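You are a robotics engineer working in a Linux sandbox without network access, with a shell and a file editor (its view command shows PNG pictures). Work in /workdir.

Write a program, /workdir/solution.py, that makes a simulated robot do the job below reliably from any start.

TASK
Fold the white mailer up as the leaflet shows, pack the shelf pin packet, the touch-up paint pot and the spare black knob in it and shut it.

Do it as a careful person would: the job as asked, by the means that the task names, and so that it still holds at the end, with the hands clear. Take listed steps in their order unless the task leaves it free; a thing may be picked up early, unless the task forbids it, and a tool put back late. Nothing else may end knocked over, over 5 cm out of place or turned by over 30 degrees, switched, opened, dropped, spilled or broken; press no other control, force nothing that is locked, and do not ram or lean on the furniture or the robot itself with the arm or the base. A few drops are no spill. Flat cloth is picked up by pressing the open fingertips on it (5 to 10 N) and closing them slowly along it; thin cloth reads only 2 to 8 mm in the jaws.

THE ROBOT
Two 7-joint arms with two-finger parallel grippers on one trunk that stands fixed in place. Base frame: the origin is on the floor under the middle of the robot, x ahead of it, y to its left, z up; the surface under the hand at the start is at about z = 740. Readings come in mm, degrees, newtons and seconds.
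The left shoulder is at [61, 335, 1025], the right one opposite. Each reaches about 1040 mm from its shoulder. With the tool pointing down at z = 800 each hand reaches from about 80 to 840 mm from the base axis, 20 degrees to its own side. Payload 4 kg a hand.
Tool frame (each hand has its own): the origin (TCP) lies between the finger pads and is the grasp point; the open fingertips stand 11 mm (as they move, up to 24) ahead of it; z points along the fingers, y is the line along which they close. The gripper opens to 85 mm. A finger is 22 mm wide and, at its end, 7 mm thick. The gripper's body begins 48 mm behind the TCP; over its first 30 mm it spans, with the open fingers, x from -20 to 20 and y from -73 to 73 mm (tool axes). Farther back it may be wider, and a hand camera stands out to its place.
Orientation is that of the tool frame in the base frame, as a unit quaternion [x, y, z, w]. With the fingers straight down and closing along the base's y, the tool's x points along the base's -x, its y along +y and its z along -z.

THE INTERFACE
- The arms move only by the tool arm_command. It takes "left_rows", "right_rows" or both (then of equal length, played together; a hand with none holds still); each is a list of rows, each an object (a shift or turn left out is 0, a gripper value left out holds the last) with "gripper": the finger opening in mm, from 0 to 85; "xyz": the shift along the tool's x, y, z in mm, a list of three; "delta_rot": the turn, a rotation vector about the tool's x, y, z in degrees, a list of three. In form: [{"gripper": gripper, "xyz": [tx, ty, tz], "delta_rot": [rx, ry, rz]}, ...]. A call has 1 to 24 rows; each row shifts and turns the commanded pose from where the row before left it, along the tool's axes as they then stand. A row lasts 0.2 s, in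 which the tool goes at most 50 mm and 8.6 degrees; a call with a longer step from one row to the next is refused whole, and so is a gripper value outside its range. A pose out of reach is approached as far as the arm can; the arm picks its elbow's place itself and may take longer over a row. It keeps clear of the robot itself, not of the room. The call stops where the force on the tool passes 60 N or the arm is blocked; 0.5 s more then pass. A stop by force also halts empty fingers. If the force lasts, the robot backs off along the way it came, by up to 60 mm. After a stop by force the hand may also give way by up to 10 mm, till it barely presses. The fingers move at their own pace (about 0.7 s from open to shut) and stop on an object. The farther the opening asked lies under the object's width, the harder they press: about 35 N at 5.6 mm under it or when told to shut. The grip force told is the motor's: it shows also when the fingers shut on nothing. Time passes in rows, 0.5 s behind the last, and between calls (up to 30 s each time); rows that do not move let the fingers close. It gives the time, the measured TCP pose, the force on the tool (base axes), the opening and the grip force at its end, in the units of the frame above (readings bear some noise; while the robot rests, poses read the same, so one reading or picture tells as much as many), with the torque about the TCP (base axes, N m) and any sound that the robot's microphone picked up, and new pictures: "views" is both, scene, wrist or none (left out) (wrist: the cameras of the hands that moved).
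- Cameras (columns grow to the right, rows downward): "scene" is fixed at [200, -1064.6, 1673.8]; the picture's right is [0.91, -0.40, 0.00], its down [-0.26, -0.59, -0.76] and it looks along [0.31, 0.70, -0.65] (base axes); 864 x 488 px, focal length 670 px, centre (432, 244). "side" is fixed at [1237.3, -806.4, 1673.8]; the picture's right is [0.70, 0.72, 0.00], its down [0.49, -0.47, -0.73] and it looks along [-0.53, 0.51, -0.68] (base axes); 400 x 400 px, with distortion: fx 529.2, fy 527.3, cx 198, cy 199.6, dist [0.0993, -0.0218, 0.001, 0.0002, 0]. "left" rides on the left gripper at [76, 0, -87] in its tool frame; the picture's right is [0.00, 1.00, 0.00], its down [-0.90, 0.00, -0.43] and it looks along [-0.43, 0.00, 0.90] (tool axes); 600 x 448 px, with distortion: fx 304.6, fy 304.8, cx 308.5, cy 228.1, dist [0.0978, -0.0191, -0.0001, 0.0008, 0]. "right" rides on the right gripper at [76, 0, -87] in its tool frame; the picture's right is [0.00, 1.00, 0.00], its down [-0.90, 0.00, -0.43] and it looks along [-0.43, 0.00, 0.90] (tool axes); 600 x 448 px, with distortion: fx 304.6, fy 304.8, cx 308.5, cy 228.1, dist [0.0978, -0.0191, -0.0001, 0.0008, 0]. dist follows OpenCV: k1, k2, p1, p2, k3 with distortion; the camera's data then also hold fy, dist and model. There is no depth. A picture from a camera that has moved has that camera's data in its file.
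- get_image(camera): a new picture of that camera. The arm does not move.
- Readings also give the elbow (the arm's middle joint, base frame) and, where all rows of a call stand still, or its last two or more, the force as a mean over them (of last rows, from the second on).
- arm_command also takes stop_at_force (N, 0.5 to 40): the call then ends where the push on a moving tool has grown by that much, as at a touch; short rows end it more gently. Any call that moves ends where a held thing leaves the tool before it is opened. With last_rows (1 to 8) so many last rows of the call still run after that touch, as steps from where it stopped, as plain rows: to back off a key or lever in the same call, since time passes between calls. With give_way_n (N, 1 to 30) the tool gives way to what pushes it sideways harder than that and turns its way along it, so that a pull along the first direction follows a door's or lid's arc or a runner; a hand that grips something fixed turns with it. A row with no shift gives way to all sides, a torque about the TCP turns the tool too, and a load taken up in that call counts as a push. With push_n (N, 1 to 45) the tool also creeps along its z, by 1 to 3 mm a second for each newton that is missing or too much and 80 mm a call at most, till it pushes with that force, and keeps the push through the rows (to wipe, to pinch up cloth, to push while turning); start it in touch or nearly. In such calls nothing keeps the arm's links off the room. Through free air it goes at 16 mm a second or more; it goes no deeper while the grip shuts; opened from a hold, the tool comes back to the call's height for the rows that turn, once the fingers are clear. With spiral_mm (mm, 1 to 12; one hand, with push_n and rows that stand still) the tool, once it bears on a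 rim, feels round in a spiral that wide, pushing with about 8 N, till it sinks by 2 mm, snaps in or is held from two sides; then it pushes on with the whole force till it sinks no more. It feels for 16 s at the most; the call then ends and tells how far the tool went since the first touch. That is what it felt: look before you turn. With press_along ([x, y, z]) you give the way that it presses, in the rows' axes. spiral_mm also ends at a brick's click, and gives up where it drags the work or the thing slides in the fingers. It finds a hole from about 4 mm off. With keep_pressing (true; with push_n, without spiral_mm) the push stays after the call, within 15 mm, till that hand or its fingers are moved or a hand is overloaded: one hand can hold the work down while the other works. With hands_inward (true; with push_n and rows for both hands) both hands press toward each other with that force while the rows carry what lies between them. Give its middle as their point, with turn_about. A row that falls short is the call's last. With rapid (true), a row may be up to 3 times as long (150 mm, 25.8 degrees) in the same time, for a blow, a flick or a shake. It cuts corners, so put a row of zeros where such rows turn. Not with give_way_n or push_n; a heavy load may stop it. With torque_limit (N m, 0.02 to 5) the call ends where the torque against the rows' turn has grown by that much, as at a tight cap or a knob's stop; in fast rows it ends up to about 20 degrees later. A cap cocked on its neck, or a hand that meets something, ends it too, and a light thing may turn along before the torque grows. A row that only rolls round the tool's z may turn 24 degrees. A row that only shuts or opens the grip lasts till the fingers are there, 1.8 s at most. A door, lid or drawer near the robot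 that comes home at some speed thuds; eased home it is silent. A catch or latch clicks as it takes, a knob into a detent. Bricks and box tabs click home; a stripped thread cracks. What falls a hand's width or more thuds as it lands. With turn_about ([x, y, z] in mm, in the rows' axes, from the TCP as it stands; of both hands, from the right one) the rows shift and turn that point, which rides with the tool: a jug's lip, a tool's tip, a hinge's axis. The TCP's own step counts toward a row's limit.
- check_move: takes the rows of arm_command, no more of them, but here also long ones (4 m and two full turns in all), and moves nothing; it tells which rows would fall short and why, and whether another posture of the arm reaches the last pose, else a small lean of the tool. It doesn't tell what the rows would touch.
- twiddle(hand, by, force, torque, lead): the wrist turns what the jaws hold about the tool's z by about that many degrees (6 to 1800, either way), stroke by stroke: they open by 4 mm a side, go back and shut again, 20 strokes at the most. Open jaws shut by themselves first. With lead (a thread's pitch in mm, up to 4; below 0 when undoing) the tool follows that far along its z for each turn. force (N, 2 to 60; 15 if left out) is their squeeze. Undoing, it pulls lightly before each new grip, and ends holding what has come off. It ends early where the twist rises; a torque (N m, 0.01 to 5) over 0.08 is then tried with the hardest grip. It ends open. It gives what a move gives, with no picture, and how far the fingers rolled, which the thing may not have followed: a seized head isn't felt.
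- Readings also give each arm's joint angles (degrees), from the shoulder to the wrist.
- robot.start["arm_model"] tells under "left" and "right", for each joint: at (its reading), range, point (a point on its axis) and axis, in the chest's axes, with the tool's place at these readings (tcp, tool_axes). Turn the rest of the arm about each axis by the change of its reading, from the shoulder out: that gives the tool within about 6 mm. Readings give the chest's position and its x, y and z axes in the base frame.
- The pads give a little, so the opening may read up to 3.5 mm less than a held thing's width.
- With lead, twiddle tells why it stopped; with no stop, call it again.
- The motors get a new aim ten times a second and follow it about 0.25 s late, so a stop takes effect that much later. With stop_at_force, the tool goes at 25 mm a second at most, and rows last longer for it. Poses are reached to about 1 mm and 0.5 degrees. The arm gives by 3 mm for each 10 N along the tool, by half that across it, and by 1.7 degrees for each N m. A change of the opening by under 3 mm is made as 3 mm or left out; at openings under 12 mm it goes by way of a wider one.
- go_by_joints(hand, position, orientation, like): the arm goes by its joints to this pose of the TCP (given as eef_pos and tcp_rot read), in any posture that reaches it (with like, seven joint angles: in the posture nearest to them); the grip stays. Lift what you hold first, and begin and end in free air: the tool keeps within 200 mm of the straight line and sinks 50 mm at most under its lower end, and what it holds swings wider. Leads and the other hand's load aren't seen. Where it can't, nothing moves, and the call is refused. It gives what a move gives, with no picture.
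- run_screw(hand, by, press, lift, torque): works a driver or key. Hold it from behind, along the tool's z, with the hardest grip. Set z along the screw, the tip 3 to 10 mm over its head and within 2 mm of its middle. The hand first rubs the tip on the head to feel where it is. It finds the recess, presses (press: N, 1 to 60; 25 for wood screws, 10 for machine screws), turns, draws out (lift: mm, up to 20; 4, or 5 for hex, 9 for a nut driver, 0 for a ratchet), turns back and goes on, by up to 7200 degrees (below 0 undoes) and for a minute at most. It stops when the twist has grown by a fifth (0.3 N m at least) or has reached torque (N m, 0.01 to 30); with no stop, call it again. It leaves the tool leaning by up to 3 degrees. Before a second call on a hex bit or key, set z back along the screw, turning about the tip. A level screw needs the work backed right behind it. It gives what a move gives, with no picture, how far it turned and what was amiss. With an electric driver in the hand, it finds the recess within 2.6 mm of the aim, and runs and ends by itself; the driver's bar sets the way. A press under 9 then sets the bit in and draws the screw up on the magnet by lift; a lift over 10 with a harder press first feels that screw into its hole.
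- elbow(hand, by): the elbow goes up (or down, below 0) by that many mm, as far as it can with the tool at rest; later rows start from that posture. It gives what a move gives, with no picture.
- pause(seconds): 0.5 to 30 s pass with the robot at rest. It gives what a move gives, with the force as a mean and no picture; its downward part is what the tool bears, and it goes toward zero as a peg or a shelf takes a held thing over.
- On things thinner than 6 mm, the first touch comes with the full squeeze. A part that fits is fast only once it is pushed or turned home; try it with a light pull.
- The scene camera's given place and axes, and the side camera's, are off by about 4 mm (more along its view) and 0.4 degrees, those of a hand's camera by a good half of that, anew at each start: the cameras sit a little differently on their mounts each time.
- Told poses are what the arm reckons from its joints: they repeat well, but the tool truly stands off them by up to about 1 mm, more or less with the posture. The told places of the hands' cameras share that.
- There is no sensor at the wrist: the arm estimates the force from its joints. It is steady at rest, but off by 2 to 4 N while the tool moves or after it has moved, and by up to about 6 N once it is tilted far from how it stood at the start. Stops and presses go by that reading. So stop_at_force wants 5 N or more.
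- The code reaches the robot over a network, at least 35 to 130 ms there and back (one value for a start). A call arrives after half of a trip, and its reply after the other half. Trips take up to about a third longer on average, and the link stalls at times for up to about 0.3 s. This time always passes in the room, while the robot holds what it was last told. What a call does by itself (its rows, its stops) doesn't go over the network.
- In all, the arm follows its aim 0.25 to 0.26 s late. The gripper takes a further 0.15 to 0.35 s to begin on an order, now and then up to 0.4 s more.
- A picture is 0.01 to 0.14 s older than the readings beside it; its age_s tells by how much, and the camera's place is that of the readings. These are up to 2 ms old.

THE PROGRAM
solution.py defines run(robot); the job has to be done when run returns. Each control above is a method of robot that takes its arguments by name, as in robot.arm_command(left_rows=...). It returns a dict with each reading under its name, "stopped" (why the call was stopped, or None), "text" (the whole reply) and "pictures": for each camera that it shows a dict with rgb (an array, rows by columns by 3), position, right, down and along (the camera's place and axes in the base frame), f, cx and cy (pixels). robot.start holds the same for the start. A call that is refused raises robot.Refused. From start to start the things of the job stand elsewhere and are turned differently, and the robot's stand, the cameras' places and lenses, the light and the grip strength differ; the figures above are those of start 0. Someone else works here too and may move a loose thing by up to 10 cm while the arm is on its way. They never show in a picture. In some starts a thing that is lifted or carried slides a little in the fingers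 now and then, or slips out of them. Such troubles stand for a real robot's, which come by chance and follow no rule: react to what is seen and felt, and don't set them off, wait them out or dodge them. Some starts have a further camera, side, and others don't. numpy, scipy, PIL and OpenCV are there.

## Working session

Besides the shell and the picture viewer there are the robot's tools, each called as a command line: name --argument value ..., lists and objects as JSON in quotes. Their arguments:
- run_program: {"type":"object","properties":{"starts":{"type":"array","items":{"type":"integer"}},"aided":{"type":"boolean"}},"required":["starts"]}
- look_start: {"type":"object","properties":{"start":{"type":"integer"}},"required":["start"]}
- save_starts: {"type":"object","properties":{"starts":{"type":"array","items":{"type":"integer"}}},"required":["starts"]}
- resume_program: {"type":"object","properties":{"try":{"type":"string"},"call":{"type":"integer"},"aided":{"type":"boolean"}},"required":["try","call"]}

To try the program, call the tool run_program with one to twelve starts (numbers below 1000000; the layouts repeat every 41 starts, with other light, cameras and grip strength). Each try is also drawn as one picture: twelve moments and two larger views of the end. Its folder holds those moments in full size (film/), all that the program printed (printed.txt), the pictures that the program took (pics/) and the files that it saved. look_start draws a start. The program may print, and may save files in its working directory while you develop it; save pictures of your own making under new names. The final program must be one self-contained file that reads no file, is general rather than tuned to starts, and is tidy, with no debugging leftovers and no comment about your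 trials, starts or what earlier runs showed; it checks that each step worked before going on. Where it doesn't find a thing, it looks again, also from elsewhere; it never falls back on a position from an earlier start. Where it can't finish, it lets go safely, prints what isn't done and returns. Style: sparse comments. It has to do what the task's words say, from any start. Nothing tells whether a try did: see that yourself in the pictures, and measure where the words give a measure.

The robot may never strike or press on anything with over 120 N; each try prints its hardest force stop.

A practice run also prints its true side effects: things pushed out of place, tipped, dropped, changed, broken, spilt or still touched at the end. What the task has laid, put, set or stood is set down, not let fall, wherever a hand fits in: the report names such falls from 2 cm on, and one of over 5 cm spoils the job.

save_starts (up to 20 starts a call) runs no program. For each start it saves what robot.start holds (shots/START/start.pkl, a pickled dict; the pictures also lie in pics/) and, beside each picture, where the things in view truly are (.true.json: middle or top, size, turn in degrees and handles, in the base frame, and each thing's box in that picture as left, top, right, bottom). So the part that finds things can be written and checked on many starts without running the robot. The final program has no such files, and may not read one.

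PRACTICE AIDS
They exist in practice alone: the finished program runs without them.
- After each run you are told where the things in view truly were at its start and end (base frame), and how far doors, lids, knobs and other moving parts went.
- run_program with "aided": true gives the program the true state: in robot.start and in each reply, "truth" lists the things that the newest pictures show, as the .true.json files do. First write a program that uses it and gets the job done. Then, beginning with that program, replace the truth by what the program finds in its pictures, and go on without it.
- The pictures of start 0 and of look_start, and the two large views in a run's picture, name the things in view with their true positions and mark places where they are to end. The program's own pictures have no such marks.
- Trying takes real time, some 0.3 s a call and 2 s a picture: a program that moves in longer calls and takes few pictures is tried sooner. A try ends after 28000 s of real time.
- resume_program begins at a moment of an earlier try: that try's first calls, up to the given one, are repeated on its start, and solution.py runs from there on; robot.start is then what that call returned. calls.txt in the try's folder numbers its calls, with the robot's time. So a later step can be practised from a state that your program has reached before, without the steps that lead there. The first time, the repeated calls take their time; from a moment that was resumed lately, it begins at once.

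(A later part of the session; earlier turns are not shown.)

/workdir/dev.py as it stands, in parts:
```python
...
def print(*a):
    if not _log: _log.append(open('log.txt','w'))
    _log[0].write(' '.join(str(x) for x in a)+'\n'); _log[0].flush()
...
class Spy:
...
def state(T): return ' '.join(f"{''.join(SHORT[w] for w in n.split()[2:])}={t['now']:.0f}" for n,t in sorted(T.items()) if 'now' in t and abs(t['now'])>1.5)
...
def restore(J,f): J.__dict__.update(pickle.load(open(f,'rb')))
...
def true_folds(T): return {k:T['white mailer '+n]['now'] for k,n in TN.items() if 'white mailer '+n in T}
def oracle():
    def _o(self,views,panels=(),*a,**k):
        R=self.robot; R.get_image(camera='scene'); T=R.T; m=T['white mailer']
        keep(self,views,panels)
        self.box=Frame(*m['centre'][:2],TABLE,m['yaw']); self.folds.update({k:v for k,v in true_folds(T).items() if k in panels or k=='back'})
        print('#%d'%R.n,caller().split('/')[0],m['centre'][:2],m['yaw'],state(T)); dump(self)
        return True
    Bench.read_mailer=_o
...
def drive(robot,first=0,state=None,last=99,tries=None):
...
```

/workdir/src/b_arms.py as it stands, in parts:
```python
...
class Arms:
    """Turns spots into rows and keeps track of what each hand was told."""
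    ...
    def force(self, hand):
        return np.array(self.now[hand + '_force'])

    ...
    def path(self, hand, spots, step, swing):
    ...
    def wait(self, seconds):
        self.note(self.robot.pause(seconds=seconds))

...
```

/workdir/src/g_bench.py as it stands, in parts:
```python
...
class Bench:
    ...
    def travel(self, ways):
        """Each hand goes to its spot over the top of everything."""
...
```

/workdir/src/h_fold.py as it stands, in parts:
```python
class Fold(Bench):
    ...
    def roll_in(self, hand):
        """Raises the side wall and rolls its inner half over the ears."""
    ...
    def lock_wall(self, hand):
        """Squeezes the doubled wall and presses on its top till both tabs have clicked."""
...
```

```bash
cd /workdir && cat src/c_view.py src/d_mailer.py src/k_job.py src/j_shut.py
```

```text
CAMERA = vec(76, 0, -87)
BROWN = vec(0.61, 0.47, 0.37)
OWN_HAND = np.array([(268, 250), (340, 250), (358, 322), (425, 325), (600, 430), (600, 448), (0, 448), (0, 430),
                     (185, 325), (250, 322)])


class View:
    """A wrist picture. Its pale is 1 on lit white card and 0 on the table, in shade too."""

    def __init__(self, hand, picture, arms, error):
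        self.hand, self.error = hand, error
        self.position = np.array(picture['position'], float)
        self.axes = np.column_stack([picture[k] for k in ('right', 'down', 'along')]).astype(float)
        self.focal = vec(picture['f'], picture.get('fy', picture['f']))
        self.centre = vec(picture['cx'], picture['cy'])
        self.dist = np.array(picture.get('dist', [0] * 5), float)
        rgb = cv2.GaussianBlur(picture['rgb'].astype(np.float32), (0, 0), 0.7)
        self.seen = self.unhidden(rgb.shape[:2], arms)
        self.rgb = rgb * (BROWN / self.table_colour(rgb)).astype(np.float32)
        self.pale = 2.5 * self.rgb[..., 2] - 1.5 * self.rgb[..., :2].max(2)

    def table_colour(self, rgb):
        pixels = rgb[:320, 100:-100][self.seen[:320, 100:-100] > 0]
        r, g, b = pixels.T
        brown = pixels[(r > 1.18 * g) & (g > 1.12 * b) & (b > 0.4 * r) & (r > 50)]
        if len(brown) < 500:
            return BROWN * max(np.percentile(rgb, 97), 1)
        redness = brown[:, 0] / brown[:, 1]
        return np.median(brown[redness > np.percentile(redness, 85) - 0.08], 0)

    def unhidden(self, size, arms):
        mask = np.ones(size, np.uint8)
        apart = np.sign(OWN_HAND[:, :1] - 304) * (1.2, 0) * max(arms.width(self.hand) - SHUT, 0)
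        cv2.fillPoly(mask, [(OWN_HAND + apart).astype(np.int32)], 0)
        other = OTHER[self.hand]
        joints = [arms.where(other, vec(x, 0, z)) for x, z in ((0, 15), (0, -45), (25, -130), (0, -310))]
        joints.append(arms.now[other + '_elbow'])
        steps = np.linspace(0, 4, 50)
        balls = np.column_stack([np.interp(steps, range(5), c) for c in np.array(joints).T])
        depths = (balls - self.position) @ self.axes[:, 2]
        for uv, depth, radius in zip(self.project(balls), depths, np.interp(steps, range(5), [25, 80, 95, 65, 70])):
            if depth > radius:
                cv2.circle(mask, tuple(int(c) for c in uv), int(self.focal[0] * radius / depth), 0, -1)
        return mask

    def project(self, points, error=None):
        error = self.error[self.hand] if error is None else error
        local = ((np.asarray(points, float) - self.position) @ self.axes - error[:3]) @ turn(error[3:], 1)
        x, y = np.moveaxis(local[..., :2] / np.maximum(local[..., 2:], 1), -1, 0)
        k1, k2, p1, p2, k3 = self.dist
        r2 = np.minimum(x * x + y * y, 2.5)
        k = 1 + r2 * (k1 + r2 * (k2 + r2 * k3))
        x, y = np.clip(x, -3, 3), np.clip(y, -3, 3)
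        bent = [x * k + 2 * p1 * x * y + p2 * (r2 + 2 * x * x), y * k + p1 * (r2 + 2 * y * y) + 2 * p2 * x * y]
        return self.centre + self.focal * np.stack(bent, -1)

    def read(self, image, uv):
        uv = np.asarray(uv, np.float32)
        shaped = uv if uv.ndim == 3 else uv[None]
        out = cv2.remap(image.astype(np.float32), shaped[..., 0], shaped[..., 1], cv2.INTER_LINEAR)
        return out if uv.ndim == 3 else out[0]

    def card(self):
        """From -1 on the table to 1 on card, and 0 where the robot is in the way."""
        return np.clip(self.pale / 0.2 - 1.6, -1, 1) * self.seen

    def cover(self, solids):
        """The pixels that these convex solids hide."""
        mask = np.zeros_like(self.seen)
        for corners in solids:
            cv2.fillConvexPoly(mask, cv2.convexHull(np.round(self.project(corners) * 16).astype(np.int32)), 1, shift=4)
        return mask

    def edges(self, image, uv, normals, reach):
        """For each point, how far along its normal the image falls most steeply, and by how much."""
        steps = np.arange(-reach - 2, reach + 2.1, 0.5)
        line = uv[:, None] + normals[:, None] * steps[:, None]
        profile = self.read(image, line)
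        fall = profile[:, :-4] - profile[:, 4:]
        steps, row = steps[2:-2], np.arange(len(uv))
        best = np.argmax((fall * (1 - 0.4 * (steps / reach) ** 2))[:, 2:-2], 1) + 2
        near = best[:, None] + np.arange(-2, 3)
        weight = np.maximum(fall[row[:, None], near] - 0.5 * fall[row, best][:, None], 1e-9)
        clear = self.read(self.seen, line).min(1) > 0.99
        return (steps[near] * weight).sum(1) / weight.sum(1), fall[row, best] * clear


def whole(*half):
    return list(half) + [(-x, y) for x, y in half[::-1]]


def die_cut():
    """Each panel of the flat mailer: its parent, a point of its crease, the way it points from there, its outline."""
    cut = {'base': (None, (0, 0), (0, 1), whole((88.3, -56.5), (88.3, 56.5))),
           'front': ('base', (0, -56.5), (0, -1), whole((85, -115), (85, -56.5))),
           'back': ('base', (0, 56.5), (0, 1), whole((85, 56.5), (85, 115))),
           'lid': ('back', (0, 115.6), (0, 1), whole((77, 115), (77, 225.2))),
           'tuck': ('lid', (0, 225.2), (0, 1), whole((73, 225.2), (73, 256), (70, 267), (62, 275), (51, 278)))}
    for side in (1, -1):
        def add(name, parent, crease, *outline):
            cut[name] = (parent, (side * crease, 0), (side, 0), [(side * x, y) for x, y in outline])

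        add(('outer', side), 'base', 88.3, (88.3, -57.5), (147.4, -57.5), (147.4, 57.5), (88.3, 57.5))
        add(('top', side), ('outer', side), 147.4, (147.4, -53.5), (154.1, -53.5), (154.1, 53.5), (147.4, 53.5))
        add(('inner', side), ('top', side), 154.1, (154.1, -53), (211, -50.5), (211, 50.5), (154.1, 53))
        add(('wing', side), 'lid', 77, (77, 116), (92, 121), (104, 131), (116, 146), (127, 164), (127, 201), (77, 218))
        for end, wall in ((-1, 'front'), (1, 'back')):
            add(('ear', side, end), wall, 85,
                *[(x, end * y) for x, y in ((85, 59), (137, 59), (137, 97), (112, 111), (85, 112.5))])
    return {name: (parent, vec(*crease, 1.5), np.cross(vec(*way, 0), UP), np.array([(x, y, 1.5) for x, y in outline]))
            for name, (parent, crease, way, outline) in cut.items()}


PANELS = die_cut()
SIDE_WALL = ('outer', 'top', 'inner')


def rim(corners, spacing=6):
    """Points along an outline, clear of its corners, with the outline's direction at each."""
    points, ways = [], []
    for a, b in zip(corners, np.roll(corners, -1, 0)):
        length = np.linalg.norm(b - a)
        n = int(length / spacing)
        points += [a + (b - a) * (k + 1) / (n + 1) for k in range(n)]
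        ways += [(b - a) / length] * n
    return np.array(points), np.array(ways)


RIMS = {name: rim(panel[3]) for name, panel in PANELS.items()}


def panel_poses(frame, folds):
    poses = {None: (frame.axes, frame.origin)}
    for name, (parent, crease, axis, _) in PANELS.items():
        R, t = poses[parent]
        if folds.get(name):
            bend = turn(axis, folds[name])
            R, t = R @ bend, t + R @ (crease - bend @ crease)
        poses[name] = R, t
    return poses


def slabs(frame, folds):
    poses = panel_poses(frame, folds)
    return [np.vstack([panel[3] + 1.5 * UP, panel[3] - 1.5 * UP]) @ poses[name][0].T + poses[name][1]
            for name, panel in PANELS.items()]


def silhouette(view, frame, folds):
    """Points of the card that bound its picture: by panel, with their pixels and outward normals."""
    poses, cover = panel_poses(frame, folds), view.cover(slabs(frame, folds))
    points, pixels, normals = {}, [], []
    for name, (middle, ways) in RIMS.items():
        R, t = poses[name]
        faces = [view.project((middle + z * UP) @ R.T + t) for z in (1.5, -1.5)]
        along = view.project((middle + 1.5 * UP + ways) @ R.T + t) - faces[0]
        normal = along[:, ::-1] * (1, -1) / np.linalg.norm(along, axis=1, keepdims=True)
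        centre = (faces[0] + faces[1]) / 2
        ahead, behind = (view.read(cover, centre + d * normal) for d in (3, -3))
        normal *= np.where(ahead > behind, -1, 1)[:, None]
        upper = ((faces[0] - faces[1]) * normal).sum(1) > 0
        keep = (abs(ahead - behind) > 0.95) & (view.read(cover, centre + 5 * normal) < 0.05)
        points[name] = (middle + np.where(upper, 1.5, -1.5)[:, None] * UP)[keep]
        pixels.append(np.where(upper[:, None], *faces)[keep])
        normals.append(normal[keep])
    return points, np.vstack(pixels), np.vstack(normals)


def fit_mailer(views, frame, folds, calibrate=False):
    """Fits the outline to edges in the views. Returns the frame, the folds and the share of the outline met."""
    loose = [name for name in folds if folds[name] and name[0] not in SIDE_WALL]
    error = views[0].error
    hands = sorted({view.hand for view in views})
    prior = [vec(*frame.origin[:2], frame.yaw), [folds[name] for name in loose], np.zeros(len(hands))]
    spread = [(50, 50, 20), [4] * len(loose), [0.7] * len(hands)]
    if calibrate:
        prior.append(np.zeros(6 * len(hands)))
        spread.append((1.5, 1.5, 2, 0.2, 0.2, 0.2) * len(hands))
    cuts, prior, spread = np.cumsum([len(p) for p in prior[:3]]), np.concatenate(prior), np.concatenate(spread)

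    def unpack(p):
        place, angles, glare, errors = np.split(p, cuts)
        errors = dict(zip(hands, errors.reshape(-1, 6))) if calibrate else error
        angles = {**folds, **dict(zip(loose, angles))}
        return Frame(*place[:2], TABLE, place[2]), angles, dict(zip(hands, glare)), errors

    def misses(p, marks):
        place, angles, glare, errors = unpack(p)
        poses, out = panel_poses(place, angles), []
        for view, points, pixels, normals, good in marks:
            world = np.vstack([q @ poses[name][0].T + poses[name][1] for name, q in points.items()])
            out.append((((view.project(world, errors[view.hand]) - pixels) * normals).sum(1) + glare[view.hand])[good])
        return np.concatenate(out)

    def softened(p, marks, scale):
        miss = misses(p, marks)
        return np.concatenate([np.sign(miss) * scale * np.sqrt(np.log1p((miss / scale) ** 2)), (p - prior) / spread])

    p = prior
    for reach in (9, 6, 4, 3):
        place, angles, _, errors = unpack(p)
        error.update(errors)
        marks, total = [], 0
        for view in views:
            points, pixels, normals = silhouette(view, place, angles)
            if len(pixels):
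                shift, fall = view.edges(view.pale, pixels, normals, reach)
                marks.append((view, points, pixels + shift[:, None] * normals, normals, fall > 0.12))
                total += np.count_nonzero(fall)
        if sum(mark[4].sum() for mark in marks) < 25:
            return frame, folds, 0
        p = optimize.least_squares(softened, p, x_scale=np.minimum(spread, 2), args=(marks, reach / 4), max_nfev=15).x
    place, angles, _, errors = unpack(p)
    error.update(errors)
    return place, angles, np.count_nonzero(abs(misses(p, marks)) < 1.5) / total


def search_mailer(views, folds, around, radius, yaws):
    """The frame near a place whose silhouette matches the views best."""
    cell, half = 4, 110
    steps = np.arange(-half - radius // cell, half + radius // cell + 1) * cell
    x, y = np.meshgrid(steps, steps)
    table = np.stack([x, y, 0 * x], -1) + around
    maps = [view.read(view.card(), view.project(table)) for view in views]
    best = (-np.inf, None)
    for yaw in yaws:
        solids, score = slabs(Frame(*around, yaw), folds), 0
        for view, seen in zip(views, maps):
            shape = np.zeros((2 * half + 1,) * 2, np.uint8)
            for corners in solids:
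                rays = corners - view.position
                cast = view.position + rays * ((around[2] - view.position[2]) / rays[:, 2:]) - around
                cv2.fillConvexPoly(shape, cv2.convexHull(np.round(cast[:, :2] / cell + half).astype(np.int32)), 1)
            ring = cv2.dilate(shape, np.ones((9, 9), np.uint8)) - shape
            weights = shape / shape.sum() - ring / ring.sum()
            score = score + cv2.matchTemplate(seen, weights.astype(np.float32), cv2.TM_CCORR)
        _, top, _, (i, j) = cv2.minMaxLoc(score)
        if top > best[0]:
            best = (top, Frame(*table[j + half, i + half], yaw))
    return best[1]


def gauge(views, frame, folds, name):
    """The fold of one panel that matches the views best; where it cannot be seen, the one expected."""
    cards = [view.card() for view in views]

    def score(angle):
        solids = slabs(frame, {**folds, name: angle})
        return sum((card * view.cover(solids)).sum() for view, card in zip(views, cards)) - abs(angle - folds[name])

    return max([folds[name], *range(0, 112, 4)], key=score)


class Job(Shut):
    def retreat(self):
        """Puts back what is carried, lets go of the card and takes both hands away."""
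        for hand in HANDS:
            self.arms.adopt(hand)
        if self.load and self.arms.width('left') > 15:
            _, place, bearing = self.load
            self.lift('left', 30)
            self.set_down(place, bearing, 76)
        self.load = None
        for hand in HANDS:
            if self.arms.told(hand)[2] < TABLE + 240:
                self.go(hand, self.arms.shifted(hand, 0, min(self.arms.width(hand) + 14, 85)))
                self.go(hand, reachable(hand, self.arms.shifted(hand, -90 * matrix(self.arms.att[hand])[:, 2])), step=15)
        self.park(*HANDS)

    def stands(self, hand, panel, least, at):
        self.inspect(hand, panel, at=at)
        return self.folds[panel] >= least

    def is_packed(self, name):
        self.inspect('left', at=(0, -60), height=330)
        self.packed.add(name)
        return True

    def steps(self):
        """What is to be done, the action, and its check."""
        yield 'raise the front wall', self.front_wall, partial(self.stands, 'right', 'front', 72, (0, 110))
        yield 'raise the back wall', self.back_wall, partial(self.stands, 'left', 'back', 78, (0, -110))
        for hand in ('right', 'left'):
            yield f'lock the side wall on the {hand}', partial(self.side, hand), partial(
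                self.stands, hand, ('outer', SIDE[hand]), 80, (SIDE[hand] * 130, 0))
        for hand in ('left', 'right'):
            yield f'fold the lid wing on the {hand}', partial(self.wing, hand), partial(
                self.stands, hand, ('wing', SIDE[hand]), 80, (SIDE[hand] * 130, -20))
        yield 'turn the box', self.turn_box, lambda: self.inspect('left', at=(0, -60), height=330) and abs(wrap(self.box.yaw - 180)) < 15
        for name in SOLIDS:
            yield f'pack the {name}', partial(self.stow, name), partial(self.is_packed, name)
        yield 'shut the lid', self.shut, partial(self.stands, 'left', 'lid', 82, (0, -120))

    def achieve(self, action, check):
        for _ in range(4):
            try:
                action()
            except (Failed, self.robot.Refused) as trouble:
                print('Trying again:', trouble)
                self.retreat()
            if check():
                return
        raise Failed('it did not hold')


def on_tuck(lid, tuck, along, off=0):
    """Y and Z of a point on the tuck flap, at these folds of lid and flap."""
    return (56.5 - 109.6 * sind(lid) - along * sind(lid + tuck) + off * cosd(lid + tuck),
            60.6 + 109.6 * cosd(lid) + along * cosd(lid + tuck) + off * sind(lid + tuck))


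class Shut(Pack):
    def backstop(self):
        """The open right hand pushes the box square and within the left hand's reach, and stays against its back."""
        x, y, _ = self.box.origin
        end = Frame(x, max(-80, 392 - math.sqrt(635 ** 2 - (x - 61) ** 2), y + 10), TABLE, 180)
        start, att, point = Frame(x, y, TABLE, 180), aim(90, 90, 42), vec(-11, 0, fingertip(76))
        self.travel({'right': start.spot([0, 190, 240], att, point, 76), 'left': self.aside('left')})
        self.go('right', start.spot([0, 90, 42], att, point))
        self.go('right', end.spot([0, 58, 42], att, point), step=8)
        self.box = end

    def crease_tuck(self):
        def at(tuck, along=14, grip=None):
            return self.box.spot([0, *on_tuck(0, tuck, along)], aim(180, 270, tuck), TIP, grip)

        self.travel({'left': at(0, 95, 50)})
        self.go('left', at(0), step=10)
        self.pinch('left', at(0))
        self.go('left', *[at(tuck) for tuck in np.linspace(0, 80, 17)], carrying=True)
        self.folds['tuck'] = 44
        self.arms.wait(7)
        self.go('left', at(62), at(44), carrying=True)
        self.go('left', at(44, grip=30))
        self.go('left', at(44, 90), step=15)

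    def tuck_in(self):
        """One finger draws the lid down by its flap, steers the flap behind the front wall and presses it home."""
        S, opening = self.box.spot, 58
        att, point = aim(180, 270, 6), vec(0, -opening / 2, fingertip(opening))

        def at(lid, tuck, along, clear=0):
            y, z = on_tuck(lid, tuck, along, 1.5 + max(0, 7.5 * cosd(lid + tuck - 6)) + clear)
            return S([0, y + np.interp(tuck, [50, 110], [0, 8]), z], att, point, opening)

        self.go('left', at(0, 44, 100), at(0, 20, 75), at(0, 44, 46, 20))
        self.folds.update(lid=90, tuck=90)
        self.go('left', *[at(*stage) for stage in ((0, 44, 46), (15, 48, 46), (30, 52, 46), (42, 56, 46), (52, 60, 46))], step=6)
        self.go('left', *[at(*stage) for stage in ((52, 75, 42), (53, 95, 39), (55, 103, 38), (57, 110, 37), (62, 109, 34),
                                                   (69, 107, 28), (75, 103, 22))], step=4)
        self.go('left', S([0, -50, 63], att, point), S([0, -57, 63], att, point), step=3)
        self.lift('left', 40)
        self.go('left', S([0, -40, 110], aim(180), grip=SHUT))
        self.go('left', S([0, -40, 57], aim(180)), step=5)
        self.arms.wait(3)
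        self.lift('left', 100)

    def shut(self):
        self.backstop()
        if self.folds['tuck'] < 25:
            self.crease_tuck()
        self.tuck_in()
        self.go('right', self.arms.shifted('right', -30 * EY), self.arms.shifted('right', vec(0, -90, 90)), step=15)
        self.park('right')
```

```bash
cd /workdir && cat src/i_pack.py src/e_things.py src/f_route.py
```

```text
# How each thing is held: the hand's lean, the height of the hold, its depth on the pads, and its place in the box.
HOLDS = {PACKET: (25, 11.5, 5, (0, 23)), POT: (12, 20, 8, (-23, -21)), KNOB: (12, 20, 8, (25, -21))}


def hand_points(opening):
    """Points on the outside of the hand (tool frame)."""
    half = opening / 2
    sections = [(0, -11, 11, half + 11), (22, -11, 11, half + 13), (48, -18, 18, half + 32), (89, -20, 20, 75),
                (107, -55, 100, 45), (145, -55, 100, 45), (230, -50, 50, 50)]
    return np.array([(x, y, fingertip(opening) - back) for back, low, high, wide in sections
                     for x in np.linspace(low, high, 4) for y in np.linspace(-wide, wide, 7)])


class Hold:
    """A way for the left hand to hold a thing."""

    def __init__(self, name, width, lean):
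        self.name, self.width, self.lean = name, width, lean
        self.opening = width + 24

    def spot(self, place, bearing, up=0, grip=None):
        _, height, depth, _ = HOLDS[self.name]
        return Spot(place + (height + up) * UP, aim(bearing, bearing, self.lean), vec(0, 0, fingertip(self.width) - depth), grip)


class Pack(Fold):
    load = None

    def turn_box(self):
        """Turns the box by its lid till its front faces the things."""
        near = self.table.near
        wishes = (near + 110, near + 130, 600), (-330, -120, -70), [(patch(-150, 150, -140, 60), 1, 0)]
        frames = self.router().way(self.box, 180, *wishes)

        def at(frame, z=158, grip=None):
            return frame.spot([0, 57.5, z], aim(180), TIP, grip)

        self.travel({'left': self.aside('left')})
        self.travel({'right': at(self.box, 270, 50)})
        self.go('right', at(self.box, 240))
        self.go('right', at(self.box), step=15)
        self.pinch('right', at(self.box))
        self.box = frames[-1]
        self.go('right', *map(at, frames), step=15, swing=5, carrying=True)
        self.go('right', at(self.box, grip=24))
        self.go('right', at(self.box, 260), step=20)
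        self.park('right')

    def outside(self):
        return [name for name in SOLIDS if name not in self.packed]

    def seek(self, name):
        """Looks where the thing was last seen, then farther round."""
        places = [self.things[name].origin] if name in self.things else []
        views = []
        for place, height in [(p, 330) for p in places] + [(vec(x, y), 450) for y in (120, -120) for x in (500, 720)]:
            views.append(self.look('left', place, None, height))
            found = find_things(views[-2:], self.outside(), self.mailer(), self.table)
            self.things.update(found)
            if name in found:
                return
        raise Failed(f'the {name} was not found')

    def room(self, hold, place, bearing):
        """How far the hand keeps from the box, the leaflet and the other things, and from the end of its reach."""
        spot = hold.spot(place, bearing)
        points = spot.place_of(hand_points(hold.opening))
        x, y, z = self.box.into(points).T
        gaps = [np.max([abs(x) - 92, abs(y) - 62, z - np.where(y > -5, 230, 65)], 0), self.table.at(self.table.standing, points)]
        for other in self.outside():
            if other != hold.name and other in self.things:
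                gaps.append(np.maximum(np.hypot(*(points - self.things[other].origin).T[:2]) - RADIUS[other], z - 32))
        arm = np.linalg.norm(stretch('left', spot))
        return min(np.min(gaps), REACH + 22 - arm, arm - 270)

    def choose_hold(self, name):
        """The roomiest hold; a thing too far off for the usual lean gets a flatter one."""
        frame = self.things[name]
        if name == PACKET:
            ways = [(frame.yaw + 90 * k, (36, 52)[k % 2]) for k in range(4)]
        else:
            ways = [(bearing, 2 * RADIUS[name]) for bearing in range(0, 360, 15)]

        def merit(option):
            hold, bearing = option
            roll = unwound('left', aim(bearing))[0]
            return min(self.room(hold, frame.origin, bearing), 20) - 0.01 * abs(roll - 450) - 0.6 * (hold.lean - HOLDS[name][0])

        return max(((Hold(name, width, lean), bearing) for bearing, width in ways for lean in (HOLDS[name][0], 38)), key=merit)

    def hover(self, name):
        """Brings the open hand over the thing, and follows it if it has been moved."""
        for _ in range(4):
            self.seek(name)
            for _ in range(3):
                (hold, bearing), last = self.choose_hold(name), self.things[name]
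                self.travel({'left': hold.spot(last.origin, bearing, 70, hold.opening)})
                view = self.view('left')
                frame, quality = match_thing([view], [likeness(view, name, view.cover(self.mailer()))], name, last)
                if quality < 0.55:
                    break
                self.things[name] = frame
                swing = wrap(4 * (frame.yaw - last.yaw)) / 4
                if np.linalg.norm(frame.origin - last.origin) < 8 and abs(swing) < 10:
                    return hold, bearing + swing
        raise Failed(f'the {name} did not stay in view')

    def pick(self, name):
        hold, bearing = self.hover(name)
        place = self.things[name].origin
        self.go('left', hold.spot(place, bearing, 36))
        if self.go('left', hold.spot(place, bearing), step=5, stop_at_force=14):
            raise Failed(f'the fingers landed on something beside the {name}')
        self.go('left', hold.spot(place, bearing, grip=hold.width - 8))
        if self.arms.width('left') < hold.width - 6.5:
            self.go('left', hold.spot(place, bearing, grip=0))
        if self.arms.width('left') < 15:
            raise Failed(f'the {name} is not between the fingers')
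        self.load = hold, place, bearing
        self.go('left', hold.spot(place, bearing, 15), hold.spot(place, bearing, 36), step=8, carrying=True)

    def set_down(self, place, bearing, up):
        """Carries the load at this height to a place, lowers it and lets go."""
        hold, width = self.load[0], self.arms.width('left')
        self.go('left', hold.spot(place, bearing, up), step=20, swing=6, carrying=True)
        self.go('left', hold.spot(place, bearing, -1), step=5, stop_at_force=10, carrying=True)
        self.load = None
        self.go('left', self.arms.shifted('left', 0, width + 10))
        self.go('left', self.arms.shifted('left', UP * 25), self.arms.shifted('left', UP * 90), step=12)

    def stow(self, name):
        self.pick(name)
        hold, place, bearing = self.load
        if hold.lean != HOLDS[name][0]:
            nearer = [place + (SHOULDER['left'] - place) * (1, 1, 0) * 0.2 + 30 * k * EY for k in (0, -1, 1, -2, 2, -3, 3)]
            place = max(nearer, key=lambda p: min(self.room(hold, p, bearing), 30, self.table.at(self.table.inside, [p])[0] - 20))
            self.things[name] = Frame(*place, 0)
            self.set_down(place, bearing, 36)
            return self.stow(name)
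        porch, front = self.box.out([0, -125, 0]), self.box.yaw - 90
        self.go('left', hold.spot(porch, bearing, 36), hold.spot(porch, bearing, 76), hold.spot(porch, front, 76),
                step=20, swing=6, carrying=True)
        self.set_down(self.box.out([*HOLDS[name][3], 3]), front, 73)
        self.go('left', hold.spot(porch, front, 130))


PACKET, POT, KNOB = 'shelf pin packet', 'paint pot', 'black knob'


def rings(*levels):
    return np.array([radius * heading(a) + z * UP for radius, z in levels for a in range(0, 360, 20)])


SOLIDS = {PACKET: np.array([(x, y, z) for x in (-26, 26) for y in (-18, 18) for z in (0, 20)], float),
          POT: rings((17, 0), (18, 30)), KNOB: rings((10, 0), (15, 17), (15, 25))}
RADIUS = {PACKET: 30, POT: 18, KNOB: 15}


def likeness(view, name, hidden):
    """From -1 to 1: yellow for the packet, colourless for the other two."""
    r, g, b = np.moveaxis(view.rgb, -1, 0)
    if name == PACKET:
        like = np.minimum((g - 1.27 * b) / (g + 0.1) / 0.1 - 2, (r - 0.75 * g) / 0.05)
    else:
        like = 3 - (np.maximum(r, g) - b) / (r + b + 0.15) / 0.035
    return np.clip(like, -1, 1) * view.seen * (1 - hidden)


def match_thing(views, likes, name, frame):
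    """Slides the thing to where it covers most of its colour. Returns its frame and how well it fits, up to 1."""
    def tally(place, margin=0):
        solid = Frame(*place[:2], TABLE, place[2]).out(SOLIDS[name])
        covers = [view.cover([solid]) for view in views]
        if margin:
            covers = [cv2.dilate(c, np.ones((margin, margin), np.uint8)) - c for c in covers]
        return sum(cv2.mean(like, c)[0] * cv2.countNonZero(c) for like, c in zip(likes, covers)), covers

    place = vec(*frame.origin[:2], frame.yaw)
    ways = np.diag([1, 1, 3])[:3 if name == PACKET else 2]
    if name == PACKET:
        place = max((vec(*place[:2], yaw) for yaw in range(0, 180, 15)), key=lambda p: tally(p)[0])
    best = tally(place)[0]
    for step in (4, 4, 2, 2, 1, 1, 0.5):
        for trial in np.vstack([ways, -ways]) * step:
            score = tally(place + trial)[0]
            if score > best:
                best, place = score, place + trial
    means = []
    for margin in (0, 9):
        score, covers = tally(place, margin)
        means.append(score / max(sum(cv2.mean(abs(like), c)[0] * cv2.countNonZero(c) for like, c in zip(likes, covers)), 150))
    return Frame(*place[:2], TABLE, place[2]), (means[0] - means[1]) / 2


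def find_things(views, names, mailer, table):
    """The frames of those of the named things that the views show on the table."""
    hidden = [cv2.dilate(view.cover(mailer), np.ones((5, 5), np.uint8)) for view in views]
    found = {}
    for kind in ([n for n in names if n == PACKET], [n for n in names if n != PACKET]):
        if not kind:
            continue
        likes = [likeness(view, kind[0], h) for view, h in zip(views, hidden)]
        seen = sum(view.read(like, view.project(table.cells + 18 * UP)) for view, like in zip(views, likes))
        size = RADIUS[kind[-1]] / table.cell
        score = cv2.GaussianBlur(seen, (0, 0), 0.5 * size) - cv2.GaussianBlur(seen, (0, 0), 1.4 * size)
        score *= (table.inside > 0) & (table.cloth > 0) & (table.standing > 0)
        fits = []
        for k in range(len(kind) + 3):
            _, top, _, (i, j) = cv2.minMaxLoc(score)
            cv2.circle(score, (i, j), int(1.8 * size), 0, -1)
            if top > 0.25:
                fits += [(*match_thing(views, likes, name, Frame(*table.cells[j, i], 0)), name) for name in kind]
        for frame, quality, name in sorted(fits, key=lambda fit: -fit[1]):
            apart = all(np.linalg.norm(frame.origin - other.origin) > 25 for other in found.values())
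            if quality > 0.55 and apart and name not in found:
                found[name] = frame
    return found


class Table:
    """Distance maps of the table top: inward from its rim, and outward from cloth and from what stands on it."""
    cell = 4

    def __init__(self, views, mailer):
        y, x = np.meshgrid(np.arange(-760, 480, self.cell), np.arange(200, 1000, self.cell))
        self.cells = np.stack([x, y, 0 * x + TABLE], -1).astype(float)
        brown, green, card, seen = np.zeros((4, *x.shape))
        for view in views:
            r, g, b = np.moveaxis(view.rgb + 0.01, -1, 0)
            uv = view.project(self.cells)
            bare = view.seen * (1 - view.cover(mailer))
            brown += view.read(bare * (abs(r / g - 1.31) < 0.08) * (abs(g / b - 1.28) < 0.12) * (r > 0.3), uv)
            green += view.read(bare * (g > 1.12 * r) * (g > b), uv)
            card += view.read(view.seen - bare, uv)
            seen += view.read(bare, uv)
        top = self.hull(ndimage.binary_opening(brown > np.maximum(0.5, 0.4 * seen), iterations=3))
        cloth = self.hull(ndimage.binary_opening(ndimage.binary_closing(green > 0.5, iterations=2), iterations=3))
        self.inside = -self.distance(top)
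        self.near = np.percentile([x[column, 0].min() for column in top.T if column.any()], 30)
        beyond = (self.inside < 0) & (x > self.near + 330)
        taken = (self.inside > 0) & (brown < 0.5) & (card < 0.5) & (x > self.near + 330) | beyond
        self.cloth = self.distance(cloth)
        self.standing = self.distance(ndimage.binary_opening(taken & ~cloth, iterations=9))

    @staticmethod
    def hull(mask):
        parts, count = ndimage.label(mask)
        sizes = np.bincount(parts.ravel())
        points = np.argwhere(mask & (sizes[parts] > 250))[:, ::-1]
        out = np.zeros(mask.shape, np.uint8)
        if len(points):
            cv2.fillConvexPoly(out, cv2.convexHull(points.astype(np.int32)), 1)
        return out > 0

    def distance(self, mask):
        if not mask.any():
            return np.full(mask.shape, 1000.0)
        return self.cell * (ndimage.distance_transform_edt(~mask) - ndimage.distance_transform_edt(mask))

    def at(self, field, points):
        index = (np.asarray(points)[..., :2] - self.cells[0, 0, :2]) / self.cell
        return ndimage.map_coordinates(field, np.moveaxis(index, -1, 0), order=1, mode='nearest')


def patch(x0, x1, y0, y1):
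    return np.array([(x, y, 0) for x in (x0, x1) for y in (y0, y1)], float)


class Router:
    """Finds ways for the mailer over the table that keep it off the things, the leaflet and the cloth."""

    def __init__(self, table, things, folds):
        self.table = table
        self.solid = np.clip(20 - table.standing, 0, 30)
        for name, frame in things.items():
            self.solid += np.clip(RADIUS[name] + 16 - np.linalg.norm(table.cells - frame.origin, axis=2), 0, None)
        self.cloth = np.clip(-table.cloth, 0, None) * 0.02
        self.void = np.clip(25 - table.inside, 0, 40) * 0.3
        self.shape = [slab for slab in slabs(Frame(0, 0, 0, 0), folds) if slab[:, 2].min() < 35]

    def load(self, field, shapes, yaw):
        """For each place of the mailer, how much of the field these shapes cover."""
        half = 90
        kernel = np.zeros((2 * half + 1,) * 2, np.float32)
        for corners in shapes:
            cells = (corners @ turn(UP, yaw).T)[:, 1::-1] / self.table.cell + half
            cv2.fillConvexPoly(kernel, cv2.convexHull(np.round(cells).astype(np.int32)), 1)
        return cv2.filter2D(field.astype(np.float32), -1, kernel, borderType=cv2.BORDER_REPLICATE)

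    def passing(self, yaw):
        return self.load(self.solid + self.cloth, self.shape, yaw) + self.load(self.void, [PANELS['base'][3]], yaw)

    def ending(self, yaw, xs, ys, zones):
        """xs and ys: least, best and most. zones: patches the hands need, with weights for things and cloth."""
        cells = self.table.cells
        arm = np.linalg.norm((cells + 85 * EY - SHOULDER['left'])[..., :2], axis=2)
        cost = 2 * self.passing(yaw) + 0.5 * np.clip(arm - (REACH - 20), 0, None) ** 2
        for values, (least, best, most) in zip(np.moveaxis(cells, -1, 0), (xs, ys)):
            cost += 0.002 * (values - best) ** 2 + 0.5 * (values - np.clip(values, least, most)) ** 2
        for zone, solid, cloth in zones:
            cost += self.load(solid * self.solid + cloth * np.clip(8 - self.table.cloth, 0, 20), [zone], yaw)
        return cost

    def gain(self, start, yaw, *wishes):
        """How much better the best place is than the present one."""
        return self.table.at(self.ending(start.yaw, *wishes), start.origin[None])[0] - self.ending(yaw, *wishes).min()

    def way(self, start, yaw, *wishes):
        swing, best = wrap(yaw - start.yaw), (np.inf, None)
        stride = 0.015 * (np.arange(-8, 9) * self.table.cell) ** 2
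        ending = self.ending(yaw, *wishes)
        for swing in [swing] + [swing - 360 * np.sign(swing)] * bool(abs(swing) > 110):
            yaws = start.yaw + swing * np.r_[[0] * 4, np.linspace(0, 1, math.ceil(abs(swing) / 10) + 1), [1] * 4]
            ahead = [ending]
            for a in yaws[-2::-1]:
                least = ndimage.grey_erosion(ahead[0], structure=-stride[:, None])
                ahead.insert(0, ndimage.grey_erosion(least, structure=-stride[None]) + 0.5 * self.passing(a))
            place, frames = start.origin, []
            for a, costs in zip(yaws, ahead):
                costs = costs + 0.015 * np.sum((self.table.cells - place) ** 2, 2)
                place = self.table.cells[np.unravel_index(costs.argmin(), costs.shape)]
                frames.append(Frame(*place, a))
            total = self.table.at(ahead[0], start.origin[None])[0] + abs(swing)
            if total < best[0]:
                best = (total, frames)
        return best[1]
```

View /workdir/start0/pics/000_scene.png

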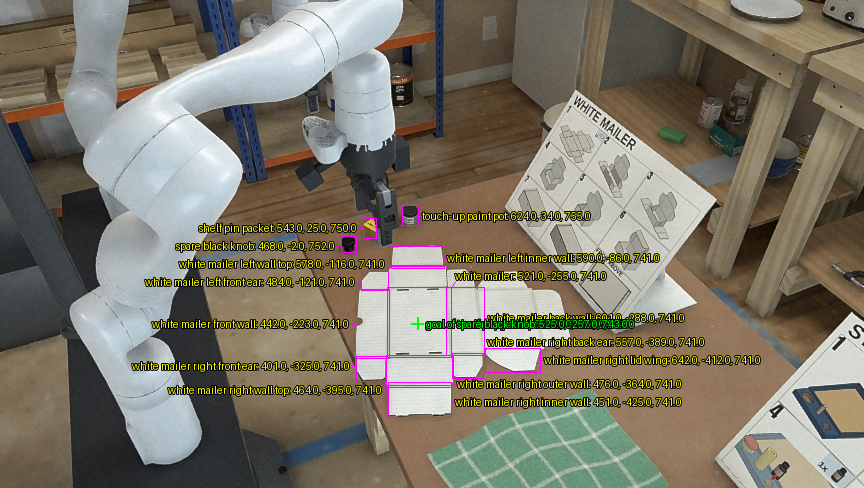

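```bash
cd /workdir && cat >> dev.py <<'E'
def trace(*names,tol=1.0):
    m0=Arms.move; last={}
    def _t(self,ways,*a,**k):
        r=m0(self,ways,*a,**k); R=self.robot
        R.get_image(camera='scene'); f=true_folds(R.T)
        if any(abs(f[n]-last.get(n,1e9))>tol for n in names if n in f):
            last.update(f); fr=[x for x in traceback.extract_stack() if '/src/' in x.filename and x.name not in('go','move','<lambda>')][-1]
            print('   T#%d'%R.n,fr.name,fr.lineno,'t%.0f'%self.now['time'],state(R.T),*[f'{h[0]}{np.linalg.norm(self.force(h)):.0f}N' for h in HANDS])
        return r
    Arms.move=_t
E
cat > solution.py <<'E'
import sys; sys.path.insert(0,'/workdir'); import dev
def run(robot):
    dev.oracle(); dev.trace('back'); dev.drive(robot,first=1,last=2,state='056_start0/state_058',tries=1)
E
ls runs | tail -8
```

```text
054_start0
055_start0
056_start0
056_start7
057_start0
058_start0
059_start0
060_start0
```

resume_program --try "056_start0" --call 58 --aided true

```text
start 0: the program ran to its end; ended at 369 s after 138 calls; force stops 0; side effects: none; picture: runs/061_start0/film.png
truly, at the start (base frame, mm): white mailer middle [521.0, -255.0, 741.0], turned -112.0 degrees; shelf pin packet middle [543.0, 25.0, 750.0], turned 117.0 degrees; white mailer inside top [525.0, -257.0, 743.0], turned -112.0 degrees; touch-up paint pot middle [624.0, 34.0, 755.0], turned -65.0 degrees; spare black knob middle [468.0, -2.0, 752.0], turned -15.0 degrees; white mailer right front ear middle [401.0, -325.0, 741.0], turned to -0.0 degrees (shut 90.0, open 0.0); white mailer right outer wall middle [476.0, -364.0, 741.0], turned to -0.0 degrees (shut 90.0, open 0.0); white mailer right wall top middle [464.0, -395.0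, 741.0], turned to 0.0 degrees (shut 90.0, open 0.0); white mailer right inner wall middle [451.0, -425.0, 741.0], turned to 0.0 degrees (shut 90.0, open 0.0); white mailer front wall middle [442.0, -223.0, 741.0], turned to 0.0 degrees (shut 90.0, open 0.0); white mailer right back ear middle [557.0, -389.0, 741.0], turned to 0.0 degrees (shut 90.0, open 0.0); white mailer left front ear middle [484.0, -121.0, 741.0], turned to -0.0 degrees (shut 90.0, open 0.0); white mailer back wall middle [601.0, -288.0, 741.0], turned to -0.0 degrees (shut 90.0, open 0.0); white mailer left inner wall middle [590.0, -86.0, 741.0], turned to 0.0 degrees (shut 90.0, open 0.0); white mailer left wall top middle [578.0, -116.0, 741.0], turned to 0.0 degrees (shut 90.0, open 0.0); white mailer right lid wing middle [642.0, -412.0, 741.0], turned to 0.0 degrees (shut 90.0, open 0.0)
truly, at the end (base frame, mm): white mailer middle [516.0, -243.0, 741.0], turned 90.0 degrees; shelf pin packet middle [543.0, 25.0, 750.0], turned 117.0 degrees; white mailer inside top [512.0, -243.0, 743.0], turned 90.0 degrees; touch-up paint pot middle [624.0, 34.0, 755.0], turned -65.0 degrees; spare black knob middle [468.0, -2.0, 752.0], turned -15.0 degrees; white mailer left lid wing middle [456.0, -341.0, 856.0], turned to 0.7 degrees (shut 90.0, open 0.0); white mailer tuck flap middle [455.0, -243.0, 936.0], turned to 1.0 degrees (shut 90.0, open 0.0); white mailer left wall top middle [516.0, -328.0, 801.0], turned to 83.3 degrees (shut 90.0, open 0.0); white mailer lid middle [456.0, -243.0, 855.0], turned to 0.2 degrees (shut 90.0, open 0.0); white mailer left back ear middle [484.0, -328.0, 770.0], turned to 89.5 degrees (shut 90.0, open 0.0); white mailer left outer wall middle [516.0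, -331.0, 771.0], turned to 89.6 degrees (shut 90.0, open 0.0); white mailer left inner wall middle [516.0, -324.0, 772.0], turned to 96.0 degrees (shut 90.0, open 0.0); white mailer left front ear middle [548.0, -328.0, 770.0], turned to 89.5 degrees (shut 90.0, open 0.0); green cloth middle [576.0, -699.0, 741.0], its own corners [[415.0, -889.0, 741.0], [720.0, -887.0, 741.0], [727.0, -522.0, 741.0], [421.0, -524.0, 741.0]], 100% lying open; white mailer back wall middle [459.0, -243.0, 771.0], turned to 88.2 degrees (shut 90.0, open 0.0); white mailer right lid wing middle [457.0, -144.0, 856.0], turned to 0.7 degrees (shut 90.0, open 0.0)
truly, parts that move: white mailer right front ear turns from 90 (shut) to 0 (open) degrees: -0 at the start, -18.2 to -0 on the way, -18 at the end; white mailer right outer wall turns from 90 (shut) to 0 (open) degrees: -0 at the start, -0.1 to 4.1 on the way, 0.6 at the end; white mailer right wall top turns from 90 (shut) to 0 (open) degrees: 0 at the start, -0.3 to 1.7 on the way, 1.2 at the end; white mailer right inner wall turns from 90 (shut) to 0 (open) degrees: 0 at the start, -0.1 to 1.4 on the way, 1.4 at the end; white mailer front wall turns from 90 (shut) to 0 (open) degrees: 0 at the start, 0 to 90 on the way, 89.9 at the end; white mailer right back ear turns from 90 (shut) to 0 (open) degrees: 0 at the start, -52.3 to 0.8 on the way, -27.2 at the end; white mailer left front ear turns from 90 (shut) to 0 (open) degrees: -0 at the start, -18.2 to 159.8 on the way, 89.5 at the end; white mailer back wall turns from 90 (shut) to 0 (open) degrees: -0 at the start, -0 to 154.3 on the way, 88.2 at the end
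```

```bash
cd /workdir && ./L
```

```text
   T#60 travel 35 t158 fw=88 Lfe=-18 Rfe=-18 l1N r1N
   T#69 scoop 79 t173 bw=5 fw=88 Lfe=-18 lid=4 Rfe=-18 l11N r1N
   T#71 scoop 83 t175 bw=8 fw=88 Lfe=-18 lid=6 Rfe=-18 tuck=2 l11N r1N
   T#75 back_wall 127 t181 bw=3 fw=88 Lfe=-18 lid=3 Rfe=-18 tuck=2 l1N r0N
   T#81 hold_down 64 t187 bw=7 fw=88 Lfe=-18 lid=5 Rfe=-18 tuck=2 l14N r1N
   T#84 push_wall 94 t193 bw=90 fw=88 Lfe=-18 lid=10 Rfe=-18 tuck=4 l17N r1N
   T#86 push_wall 94 t195 bw=62 fw=88 Lfe=-18 lid=4 Rfe=-18 tuck=2 l18N r1N
   T#88 push_wall 94 t200 bw=147 fw=88 Lfe=-18 lid=3 Rbe=-20 Rfe=-18 l16N r26N
   T#92 push_wall 94 t225 bw=93 fw=85 Lfe=-18 Rbe=-28 Rfe=-18 l16N r1N
#105 stands [568.0, -163.0] -179.0 bw=93 fw=85 Lfe=-18 Rbe=-28 Rfe=-18
   T#115 pinch 148 t248 bw=91 fw=90 Lfe=-18 Rbe=-28 Rfe=-18 l2N r1N
   T#118 slide 162 t257 bw=87 fw=90 Lfe=-18 Rbe=-28 Rfe=-18 l2N r2N
#123 side [516.0, -244.0] 90.0 bw=87 fw=90 Lfe=-18 Rbe=-28 Rfe=-18
   T#130 fold_flap 184 t273 bw=86 fw=90 Lbe=-28 Lfe=160 Rbe=-28 Rfe=-18 l2N r1N
   T#142 fold_flap 184 t297 bw=84 fw=90 Lbe=155 Lfe=97 Rbe=-28 Rfe=-18 l2N r2N
   T#145 fold_flap 187 t308 bw=82 fw=90 Lbe=92 Lfe=95 Rbe=-28 Rfe=-18 l2N r2N
#152 side [516.0, -244.0] 90.0 bw=82 fw=90 Lbe=92 Lfe=95 Rbe=-28 Rfe=-18
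   T#165 roll_in 209 t336 bw=83 fw=90 Lbe=92 Lfe=95 Liw=38 Low=90 Lwt=84 Rbe=-27 Rfe=-18 l1N r4N
   T#167 roll_in 211 t339 bw=85 fw=90 Lbe=89 Lfe=89 Liw=72 Low=89 Lwt=91 Rbe=-27 Rfe=-18 l4N r9N
   note #178 side/lock_wall ['heard: click, click']
   T#179 lock_wall 226 t349 bw=88 fw=90 Lbe=90 Lfe=90 Liw=99 Low=90 Lwt=80 Rbe=-27 Rfe=-18 l3N r13N
#194 stands [516.0, -243.0] 90.0 bw=88 fw=90 Lbe=90 Lfe=90 Liw=96 Low=90 Lwt=83 Rbe=-27 Rfe=-18
DONE 196
```

```bash
cd /workdir && cat > solution.py <<'E'
import sys; sys.path.insert(0,'/workdir')
from dev import *
from dev import print
def run(robot):
    robot=Spy(robot); self=J=Job(robot); restore(J,'/workdir/runs/056_start0/state_118.pkl'); A=J.arms; robot.n=118
    def s(tag):
        robot.get_image(camera='scene'); T=robot.T; B=J.box
        print(tag,'%.0f'%A.now['time'],A.force('right')@B.axes,state(T))
    try:
        S=self.box.spot; hand='right'; side=-1
        s('start')
        att=aim(180,180,20)
        self.travel({hand:S([0,140,190],att,grip=SHUT)})
        for y in (90,70,55,40,25):
            self.go(hand,S([0,y,190],att),step=6); s(y)
        A.wait(5); s('w')
        for y in (55,70,110):
            self.go(hand,S([0,y,190],att),step=4); s(y)
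        self.roll_in(hand); s('rolled')
        self.lock_wall(hand); s('locked')
    except Exception: print(traceback.format_exc()[-900:])
E
```

```text
(no output)
```

resume_program --try "056_start0" --call 118 --aided true

```text
start 0: the program ran to its end; ended at 383 s after 39 calls; force stops 0; side effects: spares box front is still touched; picture: runs/062_start0/film.png
truly, at the start (base frame, mm): white mailer middle [521.0, -255.0, 741.0], turned -112.0 degrees; shelf pin packet middle [543.0, 25.0, 750.0], turned 117.0 degrees; white mailer inside top [525.0, -257.0, 743.0], turned -112.0 degrees; touch-up paint pot middle [624.0, 34.0, 755.0], turned -65.0 degrees; spare black knob middle [468.0, -2.0, 752.0], turned -15.0 degrees; white mailer right front ear middle [401.0, -325.0, 741.0], turned to -0.0 degrees (shut 90.0, open 0.0); white mailer right outer wall middle [476.0, -364.0, 741.0], turned to -0.0 degrees (shut 90.0, open 0.0); white mailer right wall top middle [464.0, -395.0, 741.0], turned to 0.0 degrees (shut 90.0, open 0.0); white mailer right inner wall middle [451.0, -425.0, 741.0], turned to 0.0 degrees (shut 90.0, open 0.0); white mailer front wall middle [442.0, -223.0, 741.0], turned to 0.0 degrees (shut 90.0, open 0.0); white mailer right back ear middle [557.0, -389.0, 741.0], turned to 0.0 degrees (shut 90.0, open 0.0); white mailer left front ear middle [484.0, -121.0, 741.0], turned to -0.0 degrees (shut 90.0, open 0.0); white mailer back wall middle [601.0, -288.0, 741.0], turned to -0.0 degrees (shut 90.0, open 0.0); white mailer left inner wall middle [590.0, -86.0, 741.0], turned to 0.0 degrees (shut 90.0, open 0.0); white mailer left wall top middle [578.0, -116.0, 741.0], turned to 0.0 degrees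 (shut 90.0, open 0.0); white mailer right lid wing middle [642.0, -412.0, 741.0], turned to 0.0 degrees (shut 90.0, open 0.0)
truly, at the end (base frame, mm): white mailer middle [520.0, -245.0, 743.0], turned 90.0 degrees; shelf pin packet middle [543.0, 25.0, 750.0], turned 117.0 degrees; white mailer inside top [516.0, -245.0, 744.0], turned 90.0 degrees; touch-up paint pot middle [624.0, 34.0, 755.0], turned -65.0 degrees; spare black knob middle [468.0, -2.0, 752.0], turned -15.0 degrees; white mailer left wall top middle [520.0, -330.0, 802.0], turned to 83.3 degrees (shut 90.0, open 0.0); white mailer right front ear middle [584.0, -136.0, 771.0], turned to -18.0 degrees (shut 90.0, open 0.0); white mailer left lid wing middle [463.0, -343.0, 857.0], turned to 0.7 degrees (shut 90.0, open 0.0); white mailer front wall middle [576.0, -245.0, 772.0], turned to 90.1 degrees (shut 90.0, open 0.0); white mailer left inner wall middle [520.0, -326.0, 773.0], turned to 95.9 degrees (shut 90.0, open 0.0); white mailer left outer wall middle [520.0, -333.0, 772.0], turned to 89.6 degrees (shut 90.0, open 0.0); white mailer left back ear middle [487.0, -330.0, 771.0], turned to 89.5 degrees (shut 90.0, open 0.0); white mailer left front ear middle [551.0, -330.0, 771.0], turned to 89.5 degrees (shut 90.0, open 0.0); white mailer right outer wall middle [520.0, -127.0, 743.0], turned to 0.7 degrees (shut 90.0, open 0.0); white mailer lid middle [463.0, -245.0, 856.0], turned to 3.6 degrees (shut 90.0, open 0.0); white mailer back wall middle [463.0, -245.0, 772.0], turned to 88.1 degrees (shut 90.0, open 0.0)
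truly, parts that move: white mailer right front ear turns from 90 (shut) to 0 (open) degrees: -0 at the start, -18.1 to -0 on the way, -18 at the end; white mailer right outer wall turns from 90 (shut) to 0 (open) degrees: -0 at the start, -0 to 4.3 on the way, 0.7 at the end; white mailer right wall top turns from 90 (shut) to 0 (open) degrees: 0 at the start, -0.5 to 1.8 on the way, 1.2 at the end; white mailer right inner wall turns from 90 (shut) to 0 (open) degrees: 0 at the start, 0 to 1.5 on the way, 1.5 at the end; white mailer front wall turns from 90 (shut) to 0 (open) degrees: 0 at the start, 0 to 92.5 on the way, 90.1 at the end; white mailer right back ear turns from 90 (shut) to 0 (open) degrees: 0 at the start, -8.5 to 0 on the way, -8.5 at the end; white mailer left front ear turns from 90 (shut) to 0 (open) degrees: -0 at the start, -0 to 94.6 on the way, 89.5 at the end; white mailer back wall turns from 90 (shut) to 0 (open) degrees: -0 at the start, -0 to 92.4 on the way, 88.1 at the end
```

```bash
cd /workdir && ./L
```

```text
start 320 [-0.2 -0.1  1.6] bw=77 fw=90 Lbe=91 Lfe=95 Rbe=-8 Rfe=-18
90 326 [ 0.  -0.1  1.9] bw=92 fw=90 Lbe=91 Lfe=95 Rbe=-8 Rfe=-18 tuck=-33
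70 328 [0.2 1.4 0.5] bw=92 fw=92 Lbe=91 Lfe=95 lid=5 Rbe=-8 Rfe=-18 tuck=-29
55 329 [1.6 0.8 2.4] bw=92 fw=92 Lbe=91 Lfe=95 lid=8 Rbe=-8 Rfe=-18 tuck=-26
40 330 [-0.1  1.2  2.2] bw=92 fw=92 Lbe=91 Lfe=95 lid=12 Rbe=-8 Rfe=-18 tuck=-19
25 332 [0.6 1.3 1.4] bw=92 fw=92 Lbe=91 Lfe=95 lid=15 Rbe=-8 Rfe=-18 tuck=-16
w 337 [0.3 1.3 1. ] bw=92 fw=92 Lbe=91 Lfe=95 lid=15 Rbe=-8 Rfe=-18 tuck=-16
55 340 [0.2 0.7 0.7] bw=92 fw=92 Lbe=91 Lfe=95 lid=8 Rbe=-8 Rfe=-18 tuck=-21
70 341 [ 1.1  0.6 -0.2] bw=92 fw=90 Lbe=91 Lfe=95 lid=6 Rbe=-8 Rfe=-18 tuck=-23
110 344 [-0.4 -0.1  1.1] bw=86 fw=90 Lbe=91 Lfe=95 lid=4 Rbe=-8 Rfe=-18 tuck=-26
rolled 368 [2.9 1.5 8.5] bw=85 fw=90 Lbe=89 Lfe=90 Liw=72 Low=89 Lwt=91 lid=4 Rbe=-8 Rfe=-18 tuck=-26
   note #153 lock_wall ['heard: click, click']
locked 383 [-0.2  0.7  0.6] bw=85 fw=90 Lbe=90 Lfe=90 Liw=96 Low=90 Lwt=83 lid=4 Rbe=-8 Rfe=-18 tuck=-26
```

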